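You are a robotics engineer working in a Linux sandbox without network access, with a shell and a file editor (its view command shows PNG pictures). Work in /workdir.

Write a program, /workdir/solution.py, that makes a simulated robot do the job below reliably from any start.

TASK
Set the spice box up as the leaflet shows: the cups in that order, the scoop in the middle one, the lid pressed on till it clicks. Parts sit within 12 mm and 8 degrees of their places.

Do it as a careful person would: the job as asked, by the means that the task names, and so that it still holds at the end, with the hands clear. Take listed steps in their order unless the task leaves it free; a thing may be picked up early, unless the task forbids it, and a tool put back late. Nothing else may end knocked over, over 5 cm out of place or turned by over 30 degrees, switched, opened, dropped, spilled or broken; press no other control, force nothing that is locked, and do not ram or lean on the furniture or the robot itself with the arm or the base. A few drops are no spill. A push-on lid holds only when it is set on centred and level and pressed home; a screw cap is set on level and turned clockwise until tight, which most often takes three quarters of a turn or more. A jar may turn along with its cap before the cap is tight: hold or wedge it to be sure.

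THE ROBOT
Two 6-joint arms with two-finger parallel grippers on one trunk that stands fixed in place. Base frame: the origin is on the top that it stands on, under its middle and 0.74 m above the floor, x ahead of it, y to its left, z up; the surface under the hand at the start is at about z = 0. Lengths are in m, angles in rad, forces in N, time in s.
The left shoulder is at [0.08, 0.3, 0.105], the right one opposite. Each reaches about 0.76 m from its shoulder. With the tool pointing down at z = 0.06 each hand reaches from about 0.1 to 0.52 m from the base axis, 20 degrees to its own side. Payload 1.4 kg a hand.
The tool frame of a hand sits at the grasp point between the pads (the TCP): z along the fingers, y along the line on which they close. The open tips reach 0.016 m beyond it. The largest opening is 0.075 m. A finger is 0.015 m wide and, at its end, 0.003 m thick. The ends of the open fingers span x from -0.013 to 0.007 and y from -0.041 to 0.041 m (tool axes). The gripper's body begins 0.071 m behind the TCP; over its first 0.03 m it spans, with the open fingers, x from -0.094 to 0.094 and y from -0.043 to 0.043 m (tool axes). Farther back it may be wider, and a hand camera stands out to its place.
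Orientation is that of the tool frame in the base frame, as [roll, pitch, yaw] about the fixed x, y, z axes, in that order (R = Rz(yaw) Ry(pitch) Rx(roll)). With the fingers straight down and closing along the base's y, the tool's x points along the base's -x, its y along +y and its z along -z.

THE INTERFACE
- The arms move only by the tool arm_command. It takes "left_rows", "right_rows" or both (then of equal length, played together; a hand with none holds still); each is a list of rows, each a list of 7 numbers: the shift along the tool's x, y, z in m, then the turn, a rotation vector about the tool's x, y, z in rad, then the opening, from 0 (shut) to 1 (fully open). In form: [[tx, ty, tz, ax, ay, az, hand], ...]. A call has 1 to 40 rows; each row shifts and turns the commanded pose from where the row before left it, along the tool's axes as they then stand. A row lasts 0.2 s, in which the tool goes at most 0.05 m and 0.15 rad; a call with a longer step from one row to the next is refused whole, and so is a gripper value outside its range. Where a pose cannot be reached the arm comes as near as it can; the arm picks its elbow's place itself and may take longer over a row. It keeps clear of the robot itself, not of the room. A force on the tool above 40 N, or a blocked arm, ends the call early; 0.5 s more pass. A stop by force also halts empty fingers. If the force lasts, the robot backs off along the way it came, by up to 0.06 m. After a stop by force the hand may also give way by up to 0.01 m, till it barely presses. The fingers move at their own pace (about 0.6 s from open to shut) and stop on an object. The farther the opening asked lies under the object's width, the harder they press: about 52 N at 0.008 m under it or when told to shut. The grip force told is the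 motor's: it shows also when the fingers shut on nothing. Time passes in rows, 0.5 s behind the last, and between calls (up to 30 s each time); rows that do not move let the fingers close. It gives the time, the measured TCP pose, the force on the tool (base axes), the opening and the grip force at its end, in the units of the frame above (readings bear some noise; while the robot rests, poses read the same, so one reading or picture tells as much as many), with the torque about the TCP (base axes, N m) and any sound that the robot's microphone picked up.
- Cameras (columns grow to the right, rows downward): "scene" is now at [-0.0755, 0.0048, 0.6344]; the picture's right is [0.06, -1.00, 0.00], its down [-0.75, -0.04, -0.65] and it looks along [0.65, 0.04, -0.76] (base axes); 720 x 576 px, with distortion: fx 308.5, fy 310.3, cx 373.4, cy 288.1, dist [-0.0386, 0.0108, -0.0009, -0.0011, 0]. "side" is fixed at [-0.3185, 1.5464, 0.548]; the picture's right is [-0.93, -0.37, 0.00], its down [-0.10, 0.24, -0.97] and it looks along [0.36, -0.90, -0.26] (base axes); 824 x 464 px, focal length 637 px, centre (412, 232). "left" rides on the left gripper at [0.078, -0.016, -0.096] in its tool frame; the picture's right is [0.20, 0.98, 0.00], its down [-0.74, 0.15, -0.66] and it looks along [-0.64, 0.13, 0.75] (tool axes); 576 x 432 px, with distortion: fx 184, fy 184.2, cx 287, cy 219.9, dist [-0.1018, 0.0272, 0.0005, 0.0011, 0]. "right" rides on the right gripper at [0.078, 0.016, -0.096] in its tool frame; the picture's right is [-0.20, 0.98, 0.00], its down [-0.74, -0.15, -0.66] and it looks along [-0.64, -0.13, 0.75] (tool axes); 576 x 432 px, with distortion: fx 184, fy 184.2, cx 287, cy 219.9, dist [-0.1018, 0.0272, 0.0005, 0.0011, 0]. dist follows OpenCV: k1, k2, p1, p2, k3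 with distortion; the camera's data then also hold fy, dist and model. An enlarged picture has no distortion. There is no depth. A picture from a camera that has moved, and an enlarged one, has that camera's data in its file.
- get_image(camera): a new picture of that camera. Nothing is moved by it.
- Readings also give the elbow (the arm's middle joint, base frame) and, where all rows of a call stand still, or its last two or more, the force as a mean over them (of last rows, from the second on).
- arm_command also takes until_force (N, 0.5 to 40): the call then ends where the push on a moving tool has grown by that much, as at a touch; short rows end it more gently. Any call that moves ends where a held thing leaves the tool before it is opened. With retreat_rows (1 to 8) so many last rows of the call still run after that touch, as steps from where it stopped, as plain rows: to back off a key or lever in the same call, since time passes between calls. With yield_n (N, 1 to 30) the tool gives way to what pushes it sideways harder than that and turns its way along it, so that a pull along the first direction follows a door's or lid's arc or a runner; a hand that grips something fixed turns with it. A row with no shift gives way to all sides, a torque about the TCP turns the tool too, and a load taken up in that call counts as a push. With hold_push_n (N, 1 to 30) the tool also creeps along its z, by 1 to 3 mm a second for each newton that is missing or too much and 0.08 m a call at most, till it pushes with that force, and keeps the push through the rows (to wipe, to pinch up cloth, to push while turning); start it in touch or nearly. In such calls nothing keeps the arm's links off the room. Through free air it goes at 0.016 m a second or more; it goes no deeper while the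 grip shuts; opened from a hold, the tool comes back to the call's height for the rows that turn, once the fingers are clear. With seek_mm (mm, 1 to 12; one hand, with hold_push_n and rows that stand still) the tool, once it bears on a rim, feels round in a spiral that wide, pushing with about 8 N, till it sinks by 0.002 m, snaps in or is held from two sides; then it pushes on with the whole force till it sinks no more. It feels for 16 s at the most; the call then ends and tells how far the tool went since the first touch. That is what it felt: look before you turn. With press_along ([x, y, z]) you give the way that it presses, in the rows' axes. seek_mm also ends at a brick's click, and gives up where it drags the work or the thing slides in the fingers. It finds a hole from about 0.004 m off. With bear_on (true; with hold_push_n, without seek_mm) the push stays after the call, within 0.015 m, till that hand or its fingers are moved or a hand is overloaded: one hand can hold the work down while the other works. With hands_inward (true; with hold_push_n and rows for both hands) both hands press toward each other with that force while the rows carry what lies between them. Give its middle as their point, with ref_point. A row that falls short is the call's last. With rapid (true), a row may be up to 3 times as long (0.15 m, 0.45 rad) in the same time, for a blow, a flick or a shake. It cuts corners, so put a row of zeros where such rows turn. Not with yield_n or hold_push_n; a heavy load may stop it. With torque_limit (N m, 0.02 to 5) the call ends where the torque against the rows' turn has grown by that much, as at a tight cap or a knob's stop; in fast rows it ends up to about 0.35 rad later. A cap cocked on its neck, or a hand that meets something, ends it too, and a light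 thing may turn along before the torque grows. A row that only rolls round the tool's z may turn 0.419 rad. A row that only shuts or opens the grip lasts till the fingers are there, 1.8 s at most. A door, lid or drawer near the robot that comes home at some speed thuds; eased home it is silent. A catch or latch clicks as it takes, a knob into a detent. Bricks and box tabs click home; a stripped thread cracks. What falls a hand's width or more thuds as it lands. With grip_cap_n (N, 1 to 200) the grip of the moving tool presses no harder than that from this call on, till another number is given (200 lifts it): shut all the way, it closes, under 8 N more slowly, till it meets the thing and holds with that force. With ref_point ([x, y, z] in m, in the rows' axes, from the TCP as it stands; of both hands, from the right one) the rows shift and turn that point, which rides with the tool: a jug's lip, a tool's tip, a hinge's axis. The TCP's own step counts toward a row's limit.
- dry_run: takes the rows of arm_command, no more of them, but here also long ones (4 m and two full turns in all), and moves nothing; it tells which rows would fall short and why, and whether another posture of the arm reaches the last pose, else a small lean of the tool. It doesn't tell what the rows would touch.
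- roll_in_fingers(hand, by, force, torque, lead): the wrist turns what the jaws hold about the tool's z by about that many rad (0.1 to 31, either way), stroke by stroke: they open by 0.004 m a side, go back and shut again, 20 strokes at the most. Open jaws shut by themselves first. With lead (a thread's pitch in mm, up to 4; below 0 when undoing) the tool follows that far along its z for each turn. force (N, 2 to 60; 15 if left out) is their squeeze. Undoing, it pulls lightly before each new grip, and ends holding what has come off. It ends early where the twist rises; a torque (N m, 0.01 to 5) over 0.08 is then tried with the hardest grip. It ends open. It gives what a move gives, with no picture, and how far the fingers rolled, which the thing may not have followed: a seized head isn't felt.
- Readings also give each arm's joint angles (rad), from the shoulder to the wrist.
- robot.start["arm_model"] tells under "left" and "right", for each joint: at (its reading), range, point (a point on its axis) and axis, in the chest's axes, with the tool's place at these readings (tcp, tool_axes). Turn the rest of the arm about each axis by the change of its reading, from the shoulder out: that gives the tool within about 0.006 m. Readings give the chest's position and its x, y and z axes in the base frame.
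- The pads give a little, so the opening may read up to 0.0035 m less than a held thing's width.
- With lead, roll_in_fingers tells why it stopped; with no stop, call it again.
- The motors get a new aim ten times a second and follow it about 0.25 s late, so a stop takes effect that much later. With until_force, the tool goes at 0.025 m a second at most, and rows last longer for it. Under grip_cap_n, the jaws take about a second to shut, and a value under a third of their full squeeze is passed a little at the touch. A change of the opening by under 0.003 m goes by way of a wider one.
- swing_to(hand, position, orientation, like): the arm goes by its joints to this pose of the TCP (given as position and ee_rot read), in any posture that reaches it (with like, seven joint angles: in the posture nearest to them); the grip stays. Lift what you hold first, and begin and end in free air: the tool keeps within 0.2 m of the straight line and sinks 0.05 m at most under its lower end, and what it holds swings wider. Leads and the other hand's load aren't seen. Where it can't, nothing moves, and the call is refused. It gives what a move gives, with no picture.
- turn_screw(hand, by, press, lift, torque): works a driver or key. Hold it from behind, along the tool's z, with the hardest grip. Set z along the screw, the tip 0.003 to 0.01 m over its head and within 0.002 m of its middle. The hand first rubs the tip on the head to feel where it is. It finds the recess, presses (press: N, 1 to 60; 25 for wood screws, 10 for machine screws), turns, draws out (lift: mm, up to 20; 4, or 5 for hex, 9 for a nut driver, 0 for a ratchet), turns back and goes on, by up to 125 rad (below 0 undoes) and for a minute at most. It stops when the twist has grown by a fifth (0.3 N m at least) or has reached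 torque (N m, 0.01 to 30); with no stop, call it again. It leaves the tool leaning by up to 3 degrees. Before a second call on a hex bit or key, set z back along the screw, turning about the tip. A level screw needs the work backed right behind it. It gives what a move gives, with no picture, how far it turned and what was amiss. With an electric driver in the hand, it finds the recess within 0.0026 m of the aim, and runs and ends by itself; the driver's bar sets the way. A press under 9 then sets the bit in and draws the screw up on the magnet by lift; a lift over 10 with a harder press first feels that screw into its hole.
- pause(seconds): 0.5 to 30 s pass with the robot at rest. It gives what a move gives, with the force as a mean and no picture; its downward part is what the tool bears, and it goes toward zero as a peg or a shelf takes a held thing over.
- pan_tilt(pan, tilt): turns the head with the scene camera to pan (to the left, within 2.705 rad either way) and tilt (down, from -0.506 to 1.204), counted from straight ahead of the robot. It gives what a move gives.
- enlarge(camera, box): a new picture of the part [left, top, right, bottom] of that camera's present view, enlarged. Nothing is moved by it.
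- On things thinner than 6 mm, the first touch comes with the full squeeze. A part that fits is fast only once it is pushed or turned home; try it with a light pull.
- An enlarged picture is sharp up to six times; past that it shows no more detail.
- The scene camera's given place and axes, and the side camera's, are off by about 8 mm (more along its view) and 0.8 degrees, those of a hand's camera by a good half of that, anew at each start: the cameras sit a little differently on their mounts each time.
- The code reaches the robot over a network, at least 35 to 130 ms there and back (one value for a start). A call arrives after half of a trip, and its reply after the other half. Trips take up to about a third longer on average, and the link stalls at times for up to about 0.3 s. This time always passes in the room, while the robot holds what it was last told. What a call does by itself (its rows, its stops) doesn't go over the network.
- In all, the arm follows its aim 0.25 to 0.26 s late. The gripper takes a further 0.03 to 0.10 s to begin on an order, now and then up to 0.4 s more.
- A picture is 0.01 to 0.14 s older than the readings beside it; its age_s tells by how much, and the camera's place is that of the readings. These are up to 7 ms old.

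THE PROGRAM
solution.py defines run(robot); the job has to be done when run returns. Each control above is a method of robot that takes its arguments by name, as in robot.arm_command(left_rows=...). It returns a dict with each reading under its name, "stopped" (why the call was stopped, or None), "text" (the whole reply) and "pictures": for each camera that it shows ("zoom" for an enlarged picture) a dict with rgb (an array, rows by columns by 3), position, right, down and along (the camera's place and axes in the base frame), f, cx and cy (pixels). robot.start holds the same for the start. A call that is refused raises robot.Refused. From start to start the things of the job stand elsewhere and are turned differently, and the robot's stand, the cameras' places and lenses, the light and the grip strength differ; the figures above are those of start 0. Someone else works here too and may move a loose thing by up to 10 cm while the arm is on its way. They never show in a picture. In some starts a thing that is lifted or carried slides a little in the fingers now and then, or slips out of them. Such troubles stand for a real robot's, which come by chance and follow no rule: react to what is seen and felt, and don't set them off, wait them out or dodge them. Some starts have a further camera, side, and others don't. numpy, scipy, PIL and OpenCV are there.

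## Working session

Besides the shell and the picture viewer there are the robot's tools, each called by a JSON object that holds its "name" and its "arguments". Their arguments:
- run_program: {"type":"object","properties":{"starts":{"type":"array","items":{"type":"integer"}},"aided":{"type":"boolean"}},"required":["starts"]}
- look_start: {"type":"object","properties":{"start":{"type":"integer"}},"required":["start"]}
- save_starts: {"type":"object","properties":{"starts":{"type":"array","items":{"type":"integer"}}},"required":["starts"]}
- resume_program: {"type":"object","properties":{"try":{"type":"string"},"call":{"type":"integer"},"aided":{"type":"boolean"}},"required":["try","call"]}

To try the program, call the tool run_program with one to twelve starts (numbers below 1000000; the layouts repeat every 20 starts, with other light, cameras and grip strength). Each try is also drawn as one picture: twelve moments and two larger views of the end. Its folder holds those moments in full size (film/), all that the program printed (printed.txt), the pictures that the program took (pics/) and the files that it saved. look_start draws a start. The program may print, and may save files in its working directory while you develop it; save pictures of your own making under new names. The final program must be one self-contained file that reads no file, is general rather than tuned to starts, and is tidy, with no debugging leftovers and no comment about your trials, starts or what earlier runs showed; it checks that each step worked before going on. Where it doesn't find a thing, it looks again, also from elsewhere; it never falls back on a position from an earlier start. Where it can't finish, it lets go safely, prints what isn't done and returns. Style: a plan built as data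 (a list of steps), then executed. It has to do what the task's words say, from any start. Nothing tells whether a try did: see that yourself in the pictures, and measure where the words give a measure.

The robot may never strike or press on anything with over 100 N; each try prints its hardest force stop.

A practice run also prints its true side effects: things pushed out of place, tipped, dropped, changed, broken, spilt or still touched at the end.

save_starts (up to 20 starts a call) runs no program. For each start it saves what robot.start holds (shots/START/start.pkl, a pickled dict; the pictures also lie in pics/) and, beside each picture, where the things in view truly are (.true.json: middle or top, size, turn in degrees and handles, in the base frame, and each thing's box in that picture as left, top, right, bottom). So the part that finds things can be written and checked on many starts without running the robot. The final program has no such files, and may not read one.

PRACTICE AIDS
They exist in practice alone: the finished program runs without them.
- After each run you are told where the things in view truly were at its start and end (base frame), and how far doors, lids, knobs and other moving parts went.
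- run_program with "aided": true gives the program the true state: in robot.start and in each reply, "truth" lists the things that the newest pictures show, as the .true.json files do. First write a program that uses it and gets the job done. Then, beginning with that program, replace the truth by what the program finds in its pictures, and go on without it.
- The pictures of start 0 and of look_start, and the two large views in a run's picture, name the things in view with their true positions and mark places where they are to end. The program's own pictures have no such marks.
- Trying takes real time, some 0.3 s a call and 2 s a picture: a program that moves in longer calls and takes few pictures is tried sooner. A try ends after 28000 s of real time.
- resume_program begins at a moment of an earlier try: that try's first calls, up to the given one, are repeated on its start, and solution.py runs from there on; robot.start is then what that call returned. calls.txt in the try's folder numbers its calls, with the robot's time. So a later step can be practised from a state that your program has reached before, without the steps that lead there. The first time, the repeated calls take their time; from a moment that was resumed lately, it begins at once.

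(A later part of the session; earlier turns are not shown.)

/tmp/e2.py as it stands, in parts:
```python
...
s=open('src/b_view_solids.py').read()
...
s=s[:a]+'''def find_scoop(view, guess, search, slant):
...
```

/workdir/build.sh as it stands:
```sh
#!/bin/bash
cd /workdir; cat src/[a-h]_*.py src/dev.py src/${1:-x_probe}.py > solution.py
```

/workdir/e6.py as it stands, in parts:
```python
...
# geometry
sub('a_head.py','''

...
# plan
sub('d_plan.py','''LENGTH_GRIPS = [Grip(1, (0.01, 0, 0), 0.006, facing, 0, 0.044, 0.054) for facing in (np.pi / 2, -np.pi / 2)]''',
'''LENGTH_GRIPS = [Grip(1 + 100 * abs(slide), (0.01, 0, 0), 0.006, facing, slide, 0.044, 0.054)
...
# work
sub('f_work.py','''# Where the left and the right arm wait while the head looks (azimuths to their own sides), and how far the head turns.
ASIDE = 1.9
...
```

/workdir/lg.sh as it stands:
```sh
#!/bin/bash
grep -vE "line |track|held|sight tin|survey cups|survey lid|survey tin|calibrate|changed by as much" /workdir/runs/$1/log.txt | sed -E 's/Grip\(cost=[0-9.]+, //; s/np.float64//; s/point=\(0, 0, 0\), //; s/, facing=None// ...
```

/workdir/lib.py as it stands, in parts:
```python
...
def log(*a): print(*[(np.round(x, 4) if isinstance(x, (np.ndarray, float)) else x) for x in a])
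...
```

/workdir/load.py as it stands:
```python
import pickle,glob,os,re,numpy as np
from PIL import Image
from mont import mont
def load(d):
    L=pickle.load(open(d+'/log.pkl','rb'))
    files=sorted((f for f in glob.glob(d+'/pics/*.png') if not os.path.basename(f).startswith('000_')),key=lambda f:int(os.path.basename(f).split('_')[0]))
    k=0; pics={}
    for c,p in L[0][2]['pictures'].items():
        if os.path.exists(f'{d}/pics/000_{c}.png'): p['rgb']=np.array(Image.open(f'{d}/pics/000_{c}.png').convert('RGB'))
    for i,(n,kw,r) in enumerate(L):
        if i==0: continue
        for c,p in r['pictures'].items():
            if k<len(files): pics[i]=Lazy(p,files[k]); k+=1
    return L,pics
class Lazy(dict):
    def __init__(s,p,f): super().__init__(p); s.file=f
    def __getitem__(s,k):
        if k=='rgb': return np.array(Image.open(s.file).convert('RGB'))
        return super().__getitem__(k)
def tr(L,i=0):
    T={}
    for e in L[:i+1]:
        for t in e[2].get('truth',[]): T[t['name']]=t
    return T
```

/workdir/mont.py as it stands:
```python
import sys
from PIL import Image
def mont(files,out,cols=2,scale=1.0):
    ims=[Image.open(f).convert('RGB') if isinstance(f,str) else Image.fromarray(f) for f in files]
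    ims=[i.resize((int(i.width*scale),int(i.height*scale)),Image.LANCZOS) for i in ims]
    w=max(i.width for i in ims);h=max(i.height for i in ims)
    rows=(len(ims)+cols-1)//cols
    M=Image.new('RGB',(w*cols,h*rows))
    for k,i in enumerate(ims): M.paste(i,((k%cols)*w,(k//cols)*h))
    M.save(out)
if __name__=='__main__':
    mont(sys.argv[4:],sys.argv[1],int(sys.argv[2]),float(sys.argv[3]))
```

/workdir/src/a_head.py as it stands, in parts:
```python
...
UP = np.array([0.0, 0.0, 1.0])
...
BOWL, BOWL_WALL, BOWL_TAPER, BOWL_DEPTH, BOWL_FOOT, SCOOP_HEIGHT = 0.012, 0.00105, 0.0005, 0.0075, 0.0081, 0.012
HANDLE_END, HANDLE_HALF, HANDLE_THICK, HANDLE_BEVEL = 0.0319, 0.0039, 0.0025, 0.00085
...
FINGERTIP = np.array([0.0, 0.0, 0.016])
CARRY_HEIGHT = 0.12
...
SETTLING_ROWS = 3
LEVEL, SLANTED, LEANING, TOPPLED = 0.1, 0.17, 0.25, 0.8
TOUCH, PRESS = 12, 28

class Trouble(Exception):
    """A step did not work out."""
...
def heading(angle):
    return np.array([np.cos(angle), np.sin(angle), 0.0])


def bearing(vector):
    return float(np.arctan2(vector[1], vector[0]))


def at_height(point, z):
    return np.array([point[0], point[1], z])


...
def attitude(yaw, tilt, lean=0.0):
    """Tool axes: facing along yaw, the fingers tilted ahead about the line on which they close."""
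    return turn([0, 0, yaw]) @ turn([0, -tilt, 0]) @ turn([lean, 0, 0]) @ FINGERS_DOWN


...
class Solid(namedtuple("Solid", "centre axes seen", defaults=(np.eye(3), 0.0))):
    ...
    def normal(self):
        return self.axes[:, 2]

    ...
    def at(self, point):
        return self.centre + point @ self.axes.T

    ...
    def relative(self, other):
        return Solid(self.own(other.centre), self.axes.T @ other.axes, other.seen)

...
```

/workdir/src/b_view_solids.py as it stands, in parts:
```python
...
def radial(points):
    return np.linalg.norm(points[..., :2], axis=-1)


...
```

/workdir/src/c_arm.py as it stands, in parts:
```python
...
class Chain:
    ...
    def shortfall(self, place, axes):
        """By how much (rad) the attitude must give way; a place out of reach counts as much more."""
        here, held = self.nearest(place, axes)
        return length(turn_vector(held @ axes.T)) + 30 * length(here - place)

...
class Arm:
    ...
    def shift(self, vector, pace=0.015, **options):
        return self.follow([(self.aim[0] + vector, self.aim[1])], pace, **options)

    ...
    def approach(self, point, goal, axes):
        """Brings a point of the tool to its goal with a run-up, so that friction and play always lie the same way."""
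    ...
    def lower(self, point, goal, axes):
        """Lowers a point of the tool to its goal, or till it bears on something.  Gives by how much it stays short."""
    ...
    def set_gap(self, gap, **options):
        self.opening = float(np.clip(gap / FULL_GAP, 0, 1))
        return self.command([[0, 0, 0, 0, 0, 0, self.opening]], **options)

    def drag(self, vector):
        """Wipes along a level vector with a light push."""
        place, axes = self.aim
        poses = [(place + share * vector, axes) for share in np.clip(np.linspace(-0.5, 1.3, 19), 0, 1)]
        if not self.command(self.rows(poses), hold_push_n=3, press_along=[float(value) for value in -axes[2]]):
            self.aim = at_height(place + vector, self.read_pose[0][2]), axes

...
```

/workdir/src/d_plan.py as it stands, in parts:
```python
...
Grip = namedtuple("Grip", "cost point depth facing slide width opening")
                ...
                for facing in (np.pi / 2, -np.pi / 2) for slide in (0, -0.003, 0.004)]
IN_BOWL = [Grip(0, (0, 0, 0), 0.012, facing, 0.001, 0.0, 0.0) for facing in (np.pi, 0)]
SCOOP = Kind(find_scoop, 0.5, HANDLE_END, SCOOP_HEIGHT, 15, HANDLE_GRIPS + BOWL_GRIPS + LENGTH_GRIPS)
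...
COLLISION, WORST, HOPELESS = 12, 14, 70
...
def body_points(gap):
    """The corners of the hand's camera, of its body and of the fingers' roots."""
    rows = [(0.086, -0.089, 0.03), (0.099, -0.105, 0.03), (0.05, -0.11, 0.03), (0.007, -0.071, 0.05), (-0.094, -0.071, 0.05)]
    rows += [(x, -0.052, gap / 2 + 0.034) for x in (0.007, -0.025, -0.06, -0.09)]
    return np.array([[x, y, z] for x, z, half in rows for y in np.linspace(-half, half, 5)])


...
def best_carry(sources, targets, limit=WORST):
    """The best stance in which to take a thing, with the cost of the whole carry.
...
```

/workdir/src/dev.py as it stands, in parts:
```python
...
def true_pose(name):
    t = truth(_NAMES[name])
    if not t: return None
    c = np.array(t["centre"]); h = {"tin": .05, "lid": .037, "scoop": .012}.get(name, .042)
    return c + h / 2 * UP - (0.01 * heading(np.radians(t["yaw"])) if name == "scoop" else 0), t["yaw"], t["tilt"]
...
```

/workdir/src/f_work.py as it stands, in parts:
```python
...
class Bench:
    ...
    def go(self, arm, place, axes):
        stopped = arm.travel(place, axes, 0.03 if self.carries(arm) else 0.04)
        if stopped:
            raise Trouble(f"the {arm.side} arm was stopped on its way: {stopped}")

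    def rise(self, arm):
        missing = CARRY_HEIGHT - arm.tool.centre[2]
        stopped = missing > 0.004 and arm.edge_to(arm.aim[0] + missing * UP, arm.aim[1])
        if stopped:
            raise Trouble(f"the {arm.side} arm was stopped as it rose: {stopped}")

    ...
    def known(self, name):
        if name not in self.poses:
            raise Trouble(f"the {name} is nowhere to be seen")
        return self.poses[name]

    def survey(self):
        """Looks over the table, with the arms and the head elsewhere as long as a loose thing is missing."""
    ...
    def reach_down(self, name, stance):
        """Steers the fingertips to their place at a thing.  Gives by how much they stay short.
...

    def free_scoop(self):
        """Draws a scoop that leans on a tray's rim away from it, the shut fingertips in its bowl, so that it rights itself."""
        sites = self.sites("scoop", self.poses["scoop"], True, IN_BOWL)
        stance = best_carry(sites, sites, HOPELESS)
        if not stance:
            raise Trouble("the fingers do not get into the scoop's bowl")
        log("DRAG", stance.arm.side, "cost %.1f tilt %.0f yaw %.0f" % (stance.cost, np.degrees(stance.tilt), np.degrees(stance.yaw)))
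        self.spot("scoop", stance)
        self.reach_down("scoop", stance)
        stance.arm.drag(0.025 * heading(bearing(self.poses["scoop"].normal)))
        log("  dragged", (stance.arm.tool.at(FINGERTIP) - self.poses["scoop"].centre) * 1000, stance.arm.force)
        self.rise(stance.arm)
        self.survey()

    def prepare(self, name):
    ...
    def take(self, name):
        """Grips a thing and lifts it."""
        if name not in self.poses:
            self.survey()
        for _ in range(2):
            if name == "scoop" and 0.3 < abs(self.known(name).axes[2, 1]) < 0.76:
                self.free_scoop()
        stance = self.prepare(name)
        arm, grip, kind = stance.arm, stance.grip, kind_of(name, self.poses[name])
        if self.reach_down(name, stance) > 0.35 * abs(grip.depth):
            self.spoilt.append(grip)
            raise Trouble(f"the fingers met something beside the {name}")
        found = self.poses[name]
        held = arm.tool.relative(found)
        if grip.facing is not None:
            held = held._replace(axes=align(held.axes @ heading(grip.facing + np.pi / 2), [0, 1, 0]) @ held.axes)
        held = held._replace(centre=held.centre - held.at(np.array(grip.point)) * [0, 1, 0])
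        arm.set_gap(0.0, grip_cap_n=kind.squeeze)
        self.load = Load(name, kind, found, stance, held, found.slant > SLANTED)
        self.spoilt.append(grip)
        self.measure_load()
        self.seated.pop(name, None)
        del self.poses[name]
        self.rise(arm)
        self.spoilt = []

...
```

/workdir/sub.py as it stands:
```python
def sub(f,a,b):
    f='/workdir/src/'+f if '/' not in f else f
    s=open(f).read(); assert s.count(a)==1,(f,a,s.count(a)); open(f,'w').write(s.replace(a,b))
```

```bash
cd /workdir; ./lg.sh 037_start60 220 | grep -n -i "scoop" | head -24; cat t45.py; python - <<'E'
from load import *
L,pics=load('runs/037_start60')
for i in range(420,450):
    n,kw,r=L[i]
    t=[x for x in r.get('truth',[]) if 'scoop' in x['name']]
    print(i,n,{k:v for k,v in kw.items() if 'rows' not in k}, r.get('right_grip_width'), r.get('right_gripper_force'), [(x['centre'],x['yaw'],x['tilt']) for x in t])
E
```

```text
80:[372 750s]   survey scoop 0.8829253 [ 0.23 -0.28  0.  ]
82:[421 750s] TAKE scoop right cost 26.2 tilt 20 yaw 275 point=(0.022, 0, 0), depth=0.006, facing=3.141592653589793, slide=0
83:[424 810s]   sight scoop 0.79459256 [-1.62 -4.71  0.93] [-48.04   6.26] z 14.9 true [1 2 1] y93/94 t58/57
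84:[426 816s]   sight scoop 0.6644479 [0.59 0.52 0.27] [-48.16   6.16] z 15.2 true [1 2 1] y93/94 t58/57
85:[428 819s]   sight scoop 0.6842953 [-0.23  0.05  0.14] [-48.14   6.2 ] z 15.3 true [1 3 1] y93/94 t58/57
86:[430 829s]   down scoop short 0.204 [-0.99  0.02  0.2 ]
87:[431 830s] TROUBLE the scoop is not in the fingers
88:[448 844s]   survey scoop 0.59724206 [ 0.23 -0.28  0.  ]
89:[464 874s]   survey scoop 0.55171025 [ 0.23 -0.28  0.01]
90:[465 874s]   survey scoop 0.38265812 [ 0.11 -0.69  0.02]
91:[481 916s]   survey scoop 0.60087836 [ 0.21 -0.27  0.03]
92:[494 941s]   survey scoop 0.5453047 [ 0.23 -0.28 -0.  ]
93:[507 954s]   survey scoop 0.6198403 [ 0.22 -0.28  0.03]
94:[508 954s]   survey scoop 0.3730246 [ 0.25 -0.63  0.02]
96:[522 970s]   survey scoop 0.5396434 [ 0.22 -0.27  0.03]
97:[538 994s]   survey scoop 0.561406 [ 0.22 -0.27  0.03]
98:[554 1029s]   survey scoop 0.54532415 [ 0.22 -0.27  0.03]
99:[567 1051s]   survey scoop 0.46450928 [ 0.23 -0.28  0.01]
100:[580 1062s]   survey scoop 0.62001026 [ 0.22 -0.28  0.03]
101:[581 1062s]   survey scoop 0.40952018 [ 0.26 -0.63  0.02]
103:[581 1062s] TROUBLE the scoop is nowhere to be seen
104:[595 1076s]   survey scoop 0.601445 [ 0.23 -0.28  0.  ]
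105:[611 1099s]   survey scoop 0.6060556 [ 0.23 -0.28  0.  ]
106:[627 1134s]   survey scoop 0.5876815 [ 0.23 -0.28  0.01]
from lib import *
import sys
d=sys.argv[1]; L,p=load(d)
ims=[]
for k in map(int,sys.argv[2:]):
    im=p[k]['rgb']; im=cv2.resize(im,(720,540)); cv2.putText(im,str(k),(5,25),0,.8,(255,255,0),2); ims.append(im)
while len(ims)%2: ims.append(0*ims[0])
Image.fromarray(np.vstack([np.hstack(ims[i:i+2]) for i in range(0,len(ims),2)])).save('/tmp/a.png')
420 dry_run {} None None [([0.221, -0.277, 0.008], 94.0, 57)]
421 dry_run {} None None [([0.221, -0.277, 0.008], 94.0, 57)]
422 arm_command {} 0.0496 0.0 [([0.221, -0.277, 0.008], 94.0, 57)]
423 arm_command {} 0.0496 0.1 [([0.221, -0.277, 0.008], 94.0, 57)]
424 enlarge {'camera': 'right', 'box': [210, 75, 364, 191]} None None [([0.221, -0.277, 0.008], 94.0, 57)]
425 arm_command {} 0.0496 0.2 [([0.221, -0.277, 0.008], 94.0, 57)]
426 enlarge {'camera': 'right', 'box': [231, 153, 354, 245]} None None [([0.221, -0.277, 0.008], 94.0, 57)]
427 arm_command {} 0.0496 0.0 [([0.221, -0.277, 0.008], 94.0, 57)]
428 enlarge {'camera': 'right', 'box': [229, 152, 353, 245]} None None [([0.221, -0.277, 0.008], 94.0, 57)]
429 arm_command {} 0.0138 0.0 [([0.221, -0.277, 0.008], 94.0, 57)]
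430 arm_command {'until_force': 12} 0.0138 0.1 [([0.221, -0.277, 0.008], 94.0, 57)]
431 arm_command {'grip_cap_n': 15} 0.0017 33.1 [([0.222, -0.277, 0.01], 94.0, 90)]
432 arm_command {} 0.007 0.1 [([0.222, -0.277, 0.009], 96.0, 85)]
433 arm_command {} 0.0073 0.0 [([0.222, -0.277, 0.009], 97.0, 85)]
434 arm_command {} 0.0073 0.0 [([0.222, -0.277, 0.009], 97.0, 85)]
435 arm_command {} 0.0073 0.1 [([0.222, -0.277, 0.009], 97.0, 85)]
436 get_image {'camera': 'scene'} None None [([0.222, -0.277, 0.009], 97.0, 85)]
437 enlarge {'camera': 'scene', 'box': [0, 115, 288, 345]} None None [([0.222, -0.277, 0.009], 97.0, 85)]
438 enlarge {'camera': 'scene', 'box': [0, 299, 288, 529]} None None [([0.222, -0.277, 0.009], 97.0, 85)]
439 enlarge {'camera': 'scene', 'box': [216, 115, 503, 345]} None None [([0.222, -0.277, 0.009], 97.0, 85)]
440 enlarge {'camera': 'scene', 'box': [216, 299, 503, 529]} None None [([0.222, -0.277, 0.009], 97.0, 85)]
441 enlarge {'camera': 'scene', 'box': [432, 115, 720, 345]} None None [([0.222, -0.277, 0.009], 97.0, 85)]
442 enlarge {'camera': 'scene', 'box': [432, 299, 720, 529]} None None [([0.222, -0.277, 0.009], 97.0, 85)]
443 enlarge {'camera': 'scene', 'box': [345, 261, 432, 330]} None None [([0.222, -0.277, 0.009], 97.0, 85)]
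444 enlarge {'camera': 'scene', 'box': [365, 230, 451, 299]} None None [([0.222, -0.277, 0.009], 97.0, 85)]
445 enlarge {'camera': 'scene', 'box': [324, 185, 411, 254]} None None [([0.222, -0.277, 0.009], 97.0, 85)]
446 enlarge {'camera': 'scene', 'box': [605, 253, 691, 322]} None None [([0.222, -0.277, 0.009], 97.0, 85)]
447 enlarge {'camera': 'scene', 'box': [447, 234, 534, 303]} None None [([0.222, -0.277, 0.009], 97.0, 85)]
448 enlarge {'camera': 'scene', 'box': [456, 298, 542, 367]} None None [([0.222, -0.277, 0.009], 97.0, 85)]
449 arm_command {} 0.0073 0.0 [([0.222, -0.277, 0.009], 97.0, 85)]
```

```bash
cd /workdir; python t45.py runs/037_start60 372 424 428 448
```

```text
(no output)
```

View /tmp/a.png

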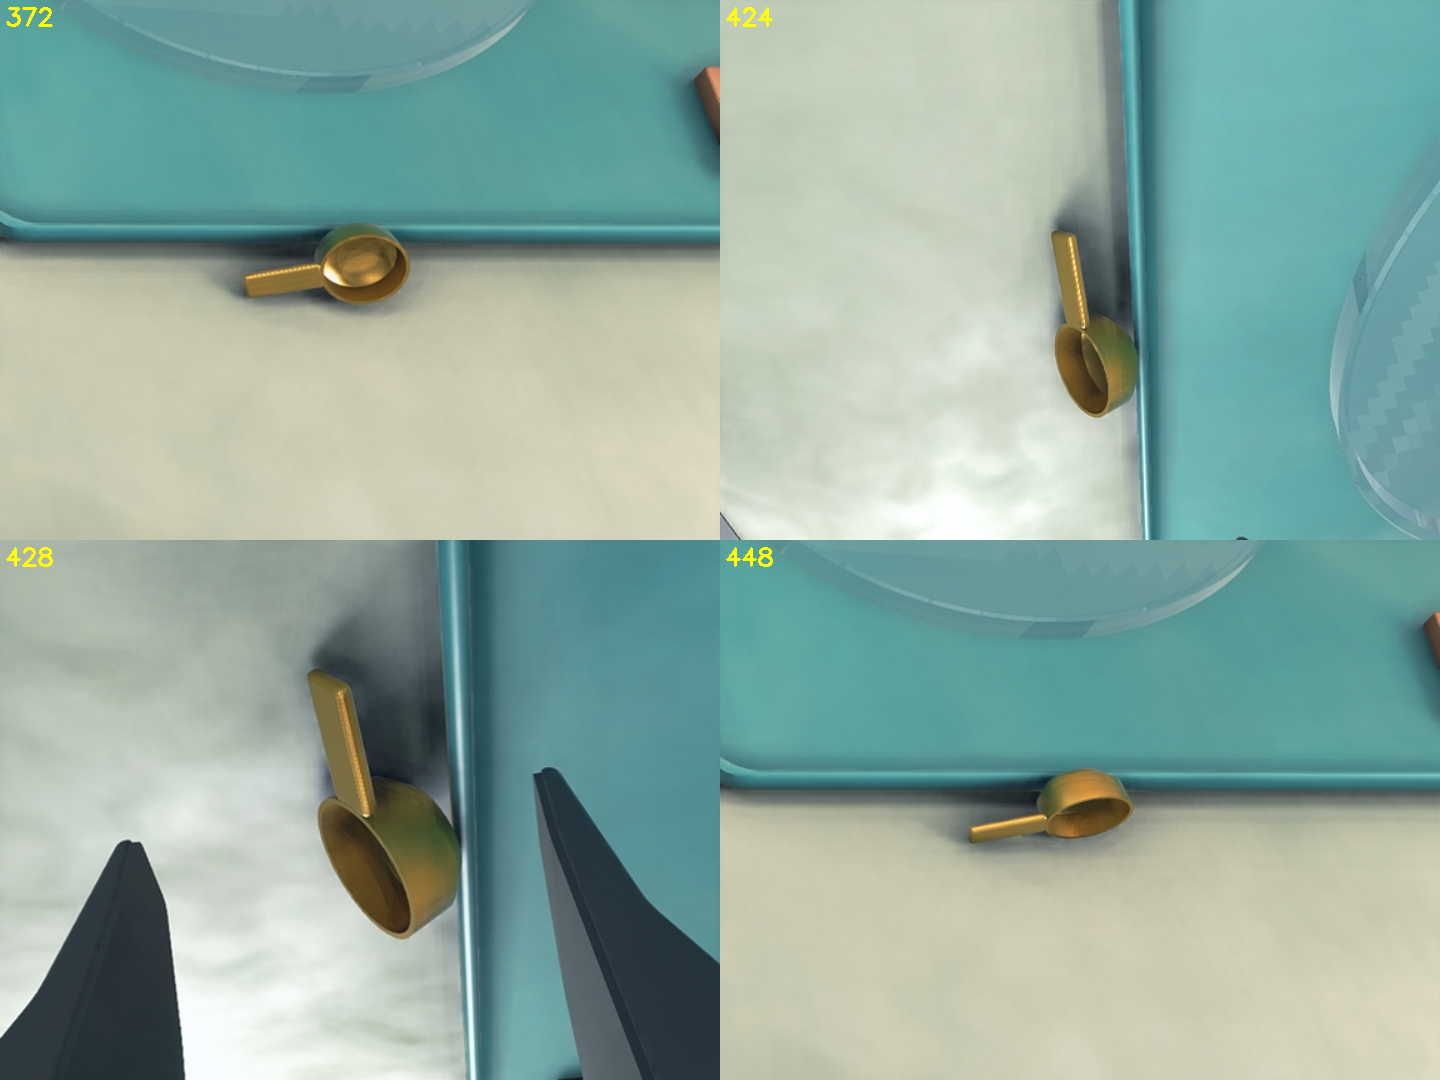

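```bash
cd /workdir; rm -rf src_037; cp -r src src_037; cat src/x_resume.py; python - <<'E'
from sub import sub
sub('d_plan.py', '''IN_BOWL = [''', '''EDGE_GRIPS = [Grip(0, (0.022, 0, 0), 0.006, facing, 0, HANDLE_THICK, 0.013) for facing in (np.pi, 0)]
IN_BOWL = [''')
sub('f_work.py', '''    def free_scoop(self):
        """Draws a scoop that leans on a tray's rim away from it, the shut fingertips in its bowl, so that it rights itself."""
        sites = self.sites("scoop", self.poses["scoop"], True, IN_BOWL)
        stance = best_carry(sites, sites, HOPELESS)
        if not stance:
            raise Trouble("the fingers do not get into the scoop's bowl")
        log("DRAG", stance.arm.side, "cost %.1f tilt %.0f yaw %.0f" % (stance.cost, np.degrees(stance.tilt), np.degrees(stance.yaw)))
        self.spot("scoop", stance)
        self.reach_down("scoop", stance)
        stance.arm.drag(0.025 * heading(bearing(self.poses["scoop"].normal)))
        log("  dragged", (stance.arm.tool.at(FINGERTIP) - self.poses["scoop"].centre) * 1000, stance.arm.force)
        self.rise(stance.arm)
        self.survey()
''', '''    def reach_scoop(self, grips):
        """Brings the fingertips to a scoop that is to be righted.  Gives the arm."""
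        sites = self.sites("scoop", self.poses["scoop"], True, grips)
        stance = best_carry(sites, sites, HOPELESS)
        if not stance:
            raise Trouble("the fingers do not get at the scoop")
        log("RIGHT", stance.arm.side, "cost %.1f tilt %.0f yaw %.0f" % (stance.cost, np.degrees(stance.tilt), np.degrees(stance.yaw)))
        self.spot("scoop", stance)
        self.reach_down("scoop", stance)
        return stance.arm

    def drag_scoop(self):
        """Draws a scoop that leans on a tray's rim away from it, the shut fingertips in its bowl, so that it rights itself."""
        arm = self.reach_scoop(IN_BOWL)
        arm.drag(0.025 * heading(bearing(self.poses["scoop"].normal)))
        log("  dragged", (arm.tool.at(FINGERTIP) - self.poses["scoop"].centre) * 1000, arm.force)
        self.rise(arm)

    def tip_scoop(self):
        """Pinches a scoop that is nearly on its side by the flats of its handle, and lets it go from a leaning hand."""
        def leaning(spot):
            return attitude(bearing(spot - arm.foot) - side * np.pi / 2, 0.0, side * TIPPING)

        def cramp(spot):
            axes = leaning(spot)
            body = spot + (body_points(0.0) - bowl) @ axes.T
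            return (radial(body[:, None] - np.array(self.spots)).min(1).max() + arm.chain.shortfall(spot + 0.02 * UP, axes)
                    + max(0.32 - radial(spot - arm.foot), 0))

        if not self.spots:
            raise Trouble("there is no room to right the scoop")
        arm = self.reach_scoop(EDGE_GRIPS)
        held = arm.tool.relative(self.poses["scoop"])
        side = np.sign(held.normal[1])
        bowl = held.centre * [1, 0, 1] - [0, side * SCOOP_HEIGHT / 2, 0]
        spot = min(self.spots, key=cramp)
        log("  TIP", spot, cramp(spot), side, bowl * 1000, leaning(spot)[:, 2], leaning(spot)[:, 1] * side)
        arm.set_gap(0.0, grip_cap_n=SCOOP.squeeze)
        self.rise(arm)
        self.go(arm, at_height(spot, CARRY_HEIGHT), leaning(spot))
        if not arm.approach(bowl, spot + 0.04 * UP, leaning(spot)):
            short = arm.lower(bowl, spot + 0.008 * UP, leaning(spot))
            log("  tipped", short * 1000, arm.force, arm.gap, true_pose("scoop"))
        arm.set_gap(0.014)
        arm.shift(-0.02 * heading(bearing(spot - arm.foot)))
        log("  left", arm.force, true_pose("scoop"))
        self.rise(arm)
''')
sub('f_work.py', '''            if name == "scoop" and 0.3 < abs(self.known(name).axes[2, 1]) < 0.76:
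                self.free_scoop()
''', '''            roll = abs(self.known(name).axes[2, 1])
            if name == "scoop" and roll > 0.3:
                (self.drag_scoop if roll < 0.76 else self.tip_scoop)()
                self.survey()
''')
sub('a_head.py', '''LEVEL, SLANTED, LEANING, TOPPLED = 0.1, 0.17, 0.25, 0.8
''', '''LEVEL, SLANTED, LEANING, TOPPLED, TIPPING = 0.1, 0.17, 0.25, 0.8, 0.92
''')
E
python - <<'E'
import os; os.chdir('/workdir')
from lib import *
for side in (1,-1):
    for ys in (1,-1):
      for ls in (1,-1):
        a=attitude(0 - ys*side*np.pi/2, 0.0, ls*side*0.92)
        print(side, ys, ls, 'z',a[:,2].round(2),'normal',(a[:,1]*side).round(2))
E
```

```text
_run = run
_init = Bench.__init__
_SPEC = open("/workdir/resume_start.txt").read().split()
def _resumed(self, robot):
    _init(self, robot)
    now = robot.pause(seconds=0.5)
    self.head = tuple(now["head pan, tilt"])
    for arm in self.arms:
        arm.note(now); arm.aim = arm.read_pose; arm.opening = min(1.0, arm.gap / FULL_GAP)
    import sys; sys.path.insert(0, "/workdir")
    from load import load
    L, p = load("/workdir/runs/" + _SPEC[0])
    k = [i for i, e in enumerate(L) if e[0] == "get_image" and e[1].get("camera") == "scene"][0]
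    self.first_look = Survey.__new__(Survey); self.first_look.whole = View(p[k])
Bench.__init__ = _resumed
def run(robot):
    global PLAN
    if len(_SPEC) > 1: PLAN = PLAN[:int(_SPEC[1])]
    robot = Spy(robot)
    import sys; sys.path.insert(0, "/workdir")
    from load import load
    first = load("/workdir/runs/" + _SPEC[0])[0][0][2]
    robot.start = first
    _LOG[0] = ("start", {}, robot.slim(first))
    try:
        _run(robot)
        robot.get_image(camera="scene")
        log("END", *["%s %s" % (n[:4], in_tin(n)) for n in KINDS])
    finally:
        dev_save()
1 1 1 z [ 0.8   0.   -0.61] normal [0.61 0.   0.8 ]
1 1 -1 z [-0.8  -0.   -0.61] normal [ 0.61  0.   -0.8 ]
1 -1 1 z [-0.8   0.   -0.61] normal [-0.61  0.    0.8 ]
1 -1 -1 z [ 0.8  -0.   -0.61] normal [-0.61  0.   -0.8 ]
-1 1 1 z [ 0.8  -0.   -0.61] normal [ 0.61 -0.    0.8 ]
-1 1 -1 z [-0.8   0.   -0.61] normal [ 0.61 -0.   -0.8 ]
-1 -1 1 z [-0.8  -0.   -0.61] normal [-0.61 -0.    0.8 ]
-1 -1 -1 z [ 0.8   0.   -0.61] normal [-0.61 -0.   -0.8 ]
```

```bash
cd /workdir; echo "037_start60" > resume_start.txt; ./build.sh x_resume
```

```text
(no output)
```

{"name": "resume_program", "arguments": {"try": "runs/037_start60", "call": 357, "aided": true}}

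```text
start 60: the program ran to its end; ended at 1034 s after 150 calls; force stops 0; side effects: none; picture: runs/038_start60/film.png
truly, at the start (base frame, m): round spice tin middle [0.354, -0.034, 0.025], turned -4.0 degrees; turmeric cup middle [0.578, 0.2, 0.021], turned -34.0 degrees; red chilli cup middle [0.416, 0.182, 0.025], turned 29.0 degrees; coconut cup middle [0.307, 0.278, 0.025], turned -102.0 degrees; mustard seed cup middle [0.283, 0.173, 0.025], turned 108.0 degrees; pink salt cup middle [0.43, 0.407, 0.021], turned -5.0 degrees; cardamom cup middle [0.176, 0.184, 0.021], turned 138.0 degrees; cumin cup middle [0.393, 0.281, 0.025], turned 33.0 degrees; spice scoop middle [0.221, -0.277, 0.008], turned 94.0 degrees; spice tin lid middle [0.378, -0.29, 0.023], turned -89.0 degrees; teal tray middle [0.361, -0.32, 0.006], turned -89.0 degrees; blue tray middle [0.369, 0.235, 0.006], turned -90.0 degrees; leaflet middle [0.64, -0.116, 0.133], turned -90.0 degrees
truly, at the end (base frame, m): round spice tin middle [0.354, -0.034, 0.025], turned -4.0 degrees; turmeric cup middle [0.354, -0.035, 0.025], turned -57.0 degrees; red chilli cup middle [0.413, -0.032, 0.025], turned 28.0 degrees; coconut cup middle [0.385, -0.085, 0.025], turned -172.0 degrees; mustard seed cup middle [0.325, -0.084, 0.025], turned 87.0 degrees; pink salt cup middle [0.294, -0.035, 0.025], turned -45.0 degrees; cardamom cup middle [0.322, 0.017, 0.025], turned 69.0 degrees; cumin cup middle [0.382, 0.02, 0.025], turned -87.0 degrees; spice scoop middle [0.354, -0.035, 0.039], turned -87.0 degrees; spice tin lid middle [0.354, -0.034, 0.06], turned -49.0 degrees
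Trouble at 'lay the scoop in the middle cup': the right arm was stopped as it rose: the arm fell short.
The spice box is set up.
```

```bash
cd /workdir; ./lg.sh 038_start60 220; ls runs/038_start60; cat runs/038_start60/calls.txt | sed -n '375,440p' | cut -c1-200
```

```text
[26 762s] SURVEY chil [10  1  0] coco [10  2  0] seated ['turmeric', 'chilli', 'coconut', 'mustard', 'pink salt', 'cardamom', 'cumin'] spots 31
[39 762s]   survey scoop 0.865388 [ 0.23 -0.28  0.  ]
[39 762s] SURVEY chil [10  1  0] coco [10  2  0] scoo [2 7 0] y95/94 t57/57 seated ['turmeric', 'chilli', 'coconut', 'mustard', 'pink salt', 'cardamom', 'cumin'] spots 32
[50 762s] RIGHT right cost 23.7 tilt 25 yaw 275
[56 812s]   sight scoop 0.8139034 [-2.26 -6.49 -3.67] [-47.74   6.89] z 10.3 true [ 0  0 -4] y94/94 t57/57
[58 821s]   sight scoop 0.6893748 [1.27 3.07 0.49] [-47.81   6.49] z 10.8 true [ 1  3 -3] y94/94 t57/57
[60 824s]   sight scoop 0.66388094 [ 0.14 -0.57 -0.01] [-47.81   6.45] z 10.8 true [ 1  3 -3] y94/94 t57/57
[62 832s]   down scoop short 0.215 [-1.16 -0.52  0.21]
[62 832s]   TIP [0.41 0.28 0.  ] 0.041 -1.0 [-23.86   6.    13.5 ] [ 0.41  0.68 -0.61] [0.31 0.52 0.8 ]
[68 852s]   tipped 16.116 [ 0.1 -0.9  7.5] 0.002 (array([0.4 , 0.28, 0.02]), -34.0, 35)
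[70 855s]   left [2.2 3.4 4.2] (array([0.4 , 0.27, 0.02]), -33.0, 0)
[71 858s] TROUBLE the right arm was stopped as it rose: the arm fell short
[87 878s]   survey scoop 0.8585647 [0.42 0.28 0.01]
[87 878s] SURVEY chil [9 1 0] coco [10  2  0] scoo [13  2 -2] y-31/-33 seated ['turmeric', 'chilli', 'coconut', 'mustard', 'pink salt', 'cardamom', 'cumin'] spots 25
[87 878s] TAKE scoop left cost 0.2 tilt 20 yaw -31 point=(0.02, 0, 0), depth=0.006, facing=0, slide=0
[93 910s]   sight scoop 0.8962481 [-7.75 -0.34  0.66] [ 0.3 -0.9] z 14.7 true [ 5  2 -1] y-33/-33
[95 916s]   sight scoop 0.9351245 [ 0.06 -1.62 -1.11] [ 0.18 -0.6 ] z 13.5 true [ 5  0 -2] y-32/-33
[97 922s]   down scoop short 0.178 [-0.92  0.29  0.18]
[100 929s] DELIVER scoop cost 0.2 yaw -88
[110 949s]   lowered scoop short -0.045 [-0.1  0.1 -0.1] true [-1  9 -5] tilt 0 yaw -87
[115 954s]   sight scoop 0.7784237 [ 0.06  0.37 -0.32] [ 0.16 -0.23] z 44.4 true [ 8  1 -1] y-86/-87
[115 954s]   SEATED scoop [ 0.12  0.33 -0.37] [-0.15  0.24  2.06] true [-1  9 -5] tilt 0 yaw -87
[115 954s] TAKE lid right cost 0.0 tilt 20 yaw 0 depth=0.017, slide=0
[120 981s]   sight lid 0.78761107 [-1.87 -3.48 -2.22] [0.15 1.09] z 38.8 true [ 5  1 -3]
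[122 984s]   sight lid 0.6803304 [2.14 2.09 0.01] [0.34 1.29] z 39.7 true [ 8  5 -2]
[124 987s]   down lid short -1.421 [ 0.43 -1.33 -1.42]
[127 991s] DELIVER lid cost 0.0 yaw 40
[138 1007s]   lowered lid short 1.043 [2.1 0.4 5.6] true [ 0  0 30] tilt 1
[139 1008s]     press [ 0.1 -2.   7.2] [357.4  -31.81  75.44] true [ 0  0 30] tilt 0
[140 1010s]     press [ 2.   0.1 10.5] [357.62 -31.9   74.52] true [ 0  1 30] tilt 0
[141 1011s]     press [-0.7 -1.9 12.8] [357.74 -31.59  73.85] true [ 0  1 30] tilt 0
[142 1012s] SOUND heard snap
[142 1012s]     press [ 0.5 -2.5 15.6] [357.96 -32.07  72.95] true [ 0  0 28] tilt 0
[150 1034s] END tilt 0 chil [59  2 -4] tilt 0 coco [ 31 -51  -4] tilt 0 tilt 0 tilt 0 tilt 0 tilt 0 scoo [-1  9 -5] tilt 0 yaw -87 tilt 0
calls.txt
film
film.png
log.pkl
log.txt
pics
poses.pkl
printed.txt
solution.py
375 762.9 s enlarge
376 763.1 s enlarge
377 763.2 s enlarge
378 763.4 s enlarge
379 767.2 s enlarge
380 767.6 s enlarge
381 768.1 s enlarge
382 768.6 s enlarge
383 770.8 s enlarge
384 772.1 s get_image
385 772.3 s enlarge
386 772.4 s enlarge
387 772.6 s enlarge
388 772.8 s enlarge
389 772.9 s enlarge
390 773.1 s enlarge
391 775.3 s enlarge
392 775.8 s enlarge
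393 776.5 s enlarge
394 776.9 s enlarge
395 779.0 s enlarge
396 781.2 s enlarge
397 784.9 s dry_run
398 785.2 s dry_run
399 785.5 s dry_run
400 785.8 s dry_run
401 786.1 s dry_run
402 786.3 s dry_run
403 786.6 s dry_run
404 786.9 s dry_run
405 787.2 s dry_run
406 787.5 s dry_run
407 787.8 s dry_run
408 797.9 s arm_command
409 801.0 s arm_command
410 801.1 s enlarge
411 804.5 s enlarge
412 812.5 s arm_command
413 812.6 s enlarge
414 821.2 s arm_command
415 821.3 s enlarge
416 824.5 s arm_command
417 824.6 s enlarge
418 830.0 s arm_command
419 832.1 s arm_command
420 833.5 s arm_command
421 836.4 s arm_command
422 845.1 s arm_command
423 848.0 s arm_command
424 850.4 s arm_command
425 852.5 s arm_command
426 853.3 s arm_command
427 855.0 s arm_command
428 857.5 s arm_command
429 858.5 s arm_command
430 860.2 s arm_command
431 869.2 s arm_command
432 877.6 s arm_command
433 877.8 s get_image
434 878.0 s enlarge
435 878.1 s enlarge
436 878.3 s enlarge
437 878.4 s enlarge
438 878.6 s enlarge
439 878.8 s enlarge
440 880.3 s enlarge
```

```bash
cd /workdir; python - <<'E'
from sub import sub
sub('f_work.py', '''                    + max(0.32 - radial(spot - arm.foot), 0))''', '''                    + 3 * (radial(spot - arm.foot) - 0.38) ** 2)''')
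sub('f_work.py', '''        log("  TIP", spot, cramp(spot), side,''', '''        log("  TIP", spot, cramp(spot), np.array([[*s[:2], cramp(s)] for s in sorted(self.spots, key=cramp)[:5]]).ravel(), side,''')
E
./build.sh x_resume; ls -d runs/*start18 runs/*start38 runs/*start58 runs/*start20 runs/*start40 runs/*start0
```

```text
runs/007_start0
runs/009_start0
runs/010_start0
runs/011_start0
runs/013_start0
runs/013_start18
runs/015_start0
runs/018_start18
runs/022_start18
runs/024_start0
runs/024_start18
runs/025_start18
runs/026_start18
runs/027_start18
runs/028_start20
runs/029_start40
runs/034_start38
runs/037_start58
```

{"name": "resume_program", "arguments": {"try": "runs/037_start60", "call": 357, "aided": true}}

```text
start 60: the program ran to its end; ended at 1033 s after 151 calls; force stops 0; side effects: none; picture: runs/039_start60/film.png
truly, at the start (base frame, m): round spice tin middle [0.354, -0.034, 0.025], turned -4.0 degrees; turmeric cup middle [0.578, 0.2, 0.021], turned -34.0 degrees; red chilli cup middle [0.416, 0.182, 0.025], turned 29.0 degrees; coconut cup middle [0.307, 0.278, 0.025], turned -102.0 degrees; mustard seed cup middle [0.283, 0.173, 0.025], turned 108.0 degrees; pink salt cup middle [0.43, 0.407, 0.021], turned -5.0 degrees; cardamom cup middle [0.176, 0.184, 0.021], turned 138.0 degrees; cumin cup middle [0.393, 0.281, 0.025], turned 33.0 degrees; spice scoop middle [0.221, -0.277, 0.008], turned 94.0 degrees; spice tin lid middle [0.378, -0.29, 0.023], turned -89.0 degrees; teal tray middle [0.361, -0.32, 0.006], turned -89.0 degrees; blue tray middle [0.369, 0.235, 0.006], turned -90.0 degrees; leaflet middle [0.64, -0.116, 0.133], turned -90.0 degrees
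truly, at the end (base frame, m): round spice tin middle [0.354, -0.034, 0.025], turned -4.0 degrees; turmeric cup middle [0.354, -0.035, 0.025], turned -57.0 degrees; red chilli cup middle [0.413, -0.032, 0.025], turned 28.0 degrees; coconut cup middle [0.385, -0.085, 0.025], turned -172.0 degrees; mustard seed cup middle [0.325, -0.084, 0.025], turned 87.0 degrees; pink salt cup middle [0.294, -0.035, 0.025], turned -45.0 degrees; cardamom cup middle [0.322, 0.017, 0.025], turned 69.0 degrees; cumin cup middle [0.382, 0.02, 0.025], turned -87.0 degrees; spice scoop middle [0.353, -0.033, 0.039], turned -92.0 degrees; spice tin lid middle [0.354, -0.034, 0.06], turned -50.0 degrees
The spice box is set up.
```

```bash
cd /workdir; ./lg.sh 039_start60 220 | head -20; ./lg.sh 037_start58 200 | grep -n -i "scoop\|DRAG" | head
```

```text
[25 762s] SURVEY chil [10  1  0] coco [10  2  0] seated ['turmeric', 'chilli', 'coconut', 'mustard', 'pink salt', 'cardamom', 'cumin'] spots 32
[37 762s]   survey scoop 0.84814197 [ 0.23 -0.28  0.  ]
[37 762s] SURVEY chil [10  1  0] coco [10  2  0] scoo [2 7 0] y95/94 t57/57 seated ['turmeric', 'chilli', 'coconut', 'mustard', 'pink salt', 'cardamom', 'cumin'] spots 29
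[48 762s] RIGHT right cost 23.9 tilt 25 yaw 275
[54 809s]   sight scoop 0.7703375 [-2.68 -5.96 -3.31] [-47.73   6.68] z 10.7 true [ 0  1 -3] y94/94 t57/57
[56 816s]   sight scoop 0.6554492 [1.16 2.44 0.11] [-47.83   6.32] z 10.8 true [ 1  3 -3] y94/94 t57/57
[58 819s]   sight scoop 0.6826873 [-0.11 -0.15 -0.11] [-47.79   6.41] z 10.7 true [ 1  3 -3] y94/94 t57/57
[60 825s]   down scoop short 0.981 [-0.63 -0.65  0.98]
[60 825s]   TIP [0.17 0.03 0.  ] 0.066 [0.17 0.03 0.07 0.19 0.09 0.08 0.22 0.05 0.08 0.21 0.   0.09 0.17 0.16 0.09] -1.0 [-23.37   6.    14.16] [ 0.25  0.76 -0.61] [0.19 0.57 0.8 ]
[67 846s]   tipped 2.06 [-0.9 -2.2  1.4] 0.002 (array([0.16, 0.02, 0.02]), -27.0, 38)
[69 850s]   left [ 0.7  1.3 -0.4] (array([0.16, 0.02, 0.01]), -21.0, 0)
[84 865s]   survey scoop 0.81696165 [0.17 0.02 0.01]
[84 865s] SURVEY chil [9 1 0] coco [10  2  0] scoo [8 2 2] y-21/-21 seated ['turmeric', 'chilli', 'coconut', 'mustard', 'pink salt', 'cardamom', 'cumin'] spots 28
[87 865s] TAKE scoop left cost 0.4 tilt 20 yaw -21 point=(0.02, 0, 0), depth=0.006, facing=0, slide=0
[93 900s]   sight scoop 0.9336304 [ 0.73 -3.12 -1.  ] [-0.84  0.49] z 13.0 true [ 9 -1  1] y-21/-21
[95 909s]   sight scoop 0.9381969 [-1.28 -0.41  0.48] [-0.07  0.39] z 13.5 true [ 8 -2  1] y-21/-21
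[97 917s]   down scoop short -0.205 [-0.61  0.8  -0.2 ]
[100 924s] DELIVER scoop cost 0.1 yaw -88
[110 944s]   lowered scoop short 0.938 [ 0.7 -0.1  1.2] true [-1 10 -4] tilt 1 yaw -92
[115 949s]   sight scoop 0.7797823 [-0.17 -0.05 -1.34] [ 0.14 -0.03] z 44.4 true [ 8  1 -1] y-91/-92
52:[226 401s]   survey scoop 0.95441335 [ 0.19 -0.4   0.01]
54:[228 401s] DRAG right cost 3.4 tilt 20 yaw 263
55:[230 423s]   sight scoop 0.86171216 [-2.66 -6.29  0.53] [-32.1   18.56] z 14.5 true [-6  9  2] y83/83 t40/41
56:[232 430s]   sight scoop 0.8022196 [-0.37 -0.74  1.3 ] [-32.59  18.61] z 15.8 true [-7  8  3] y83/83 t41/41
57:[234 433s]   sight scoop 0.78081846 [ 0.04 -0.06 -0.38] [-32.58  18.57] z 15.4 true [-7  8  2] y83/83 t41/41
58:[237 442s]   down scoop short 4.334 [ 0.2  -1.6   4.33]
59:[238 446s]   dragged [-13.44   4.33  -7.57] [ 1.2 -0.7  6.5]
60:[250 456s]   survey scoop 0.9068593 [ 0.19 -0.39  0.01]
62:[253 456s] TAKE scoop right cost 0.4 tilt 14 yaw 290 point=(0.02, 0, 0), depth=0.006, facing=3.141592653589793, slide=0
63:[255 475s]   sight scoop 0.94519204 [-1.13 -8.14 -2.14] [0.13 0.32] z 11.9 true [-3  6  0] y110/111
```

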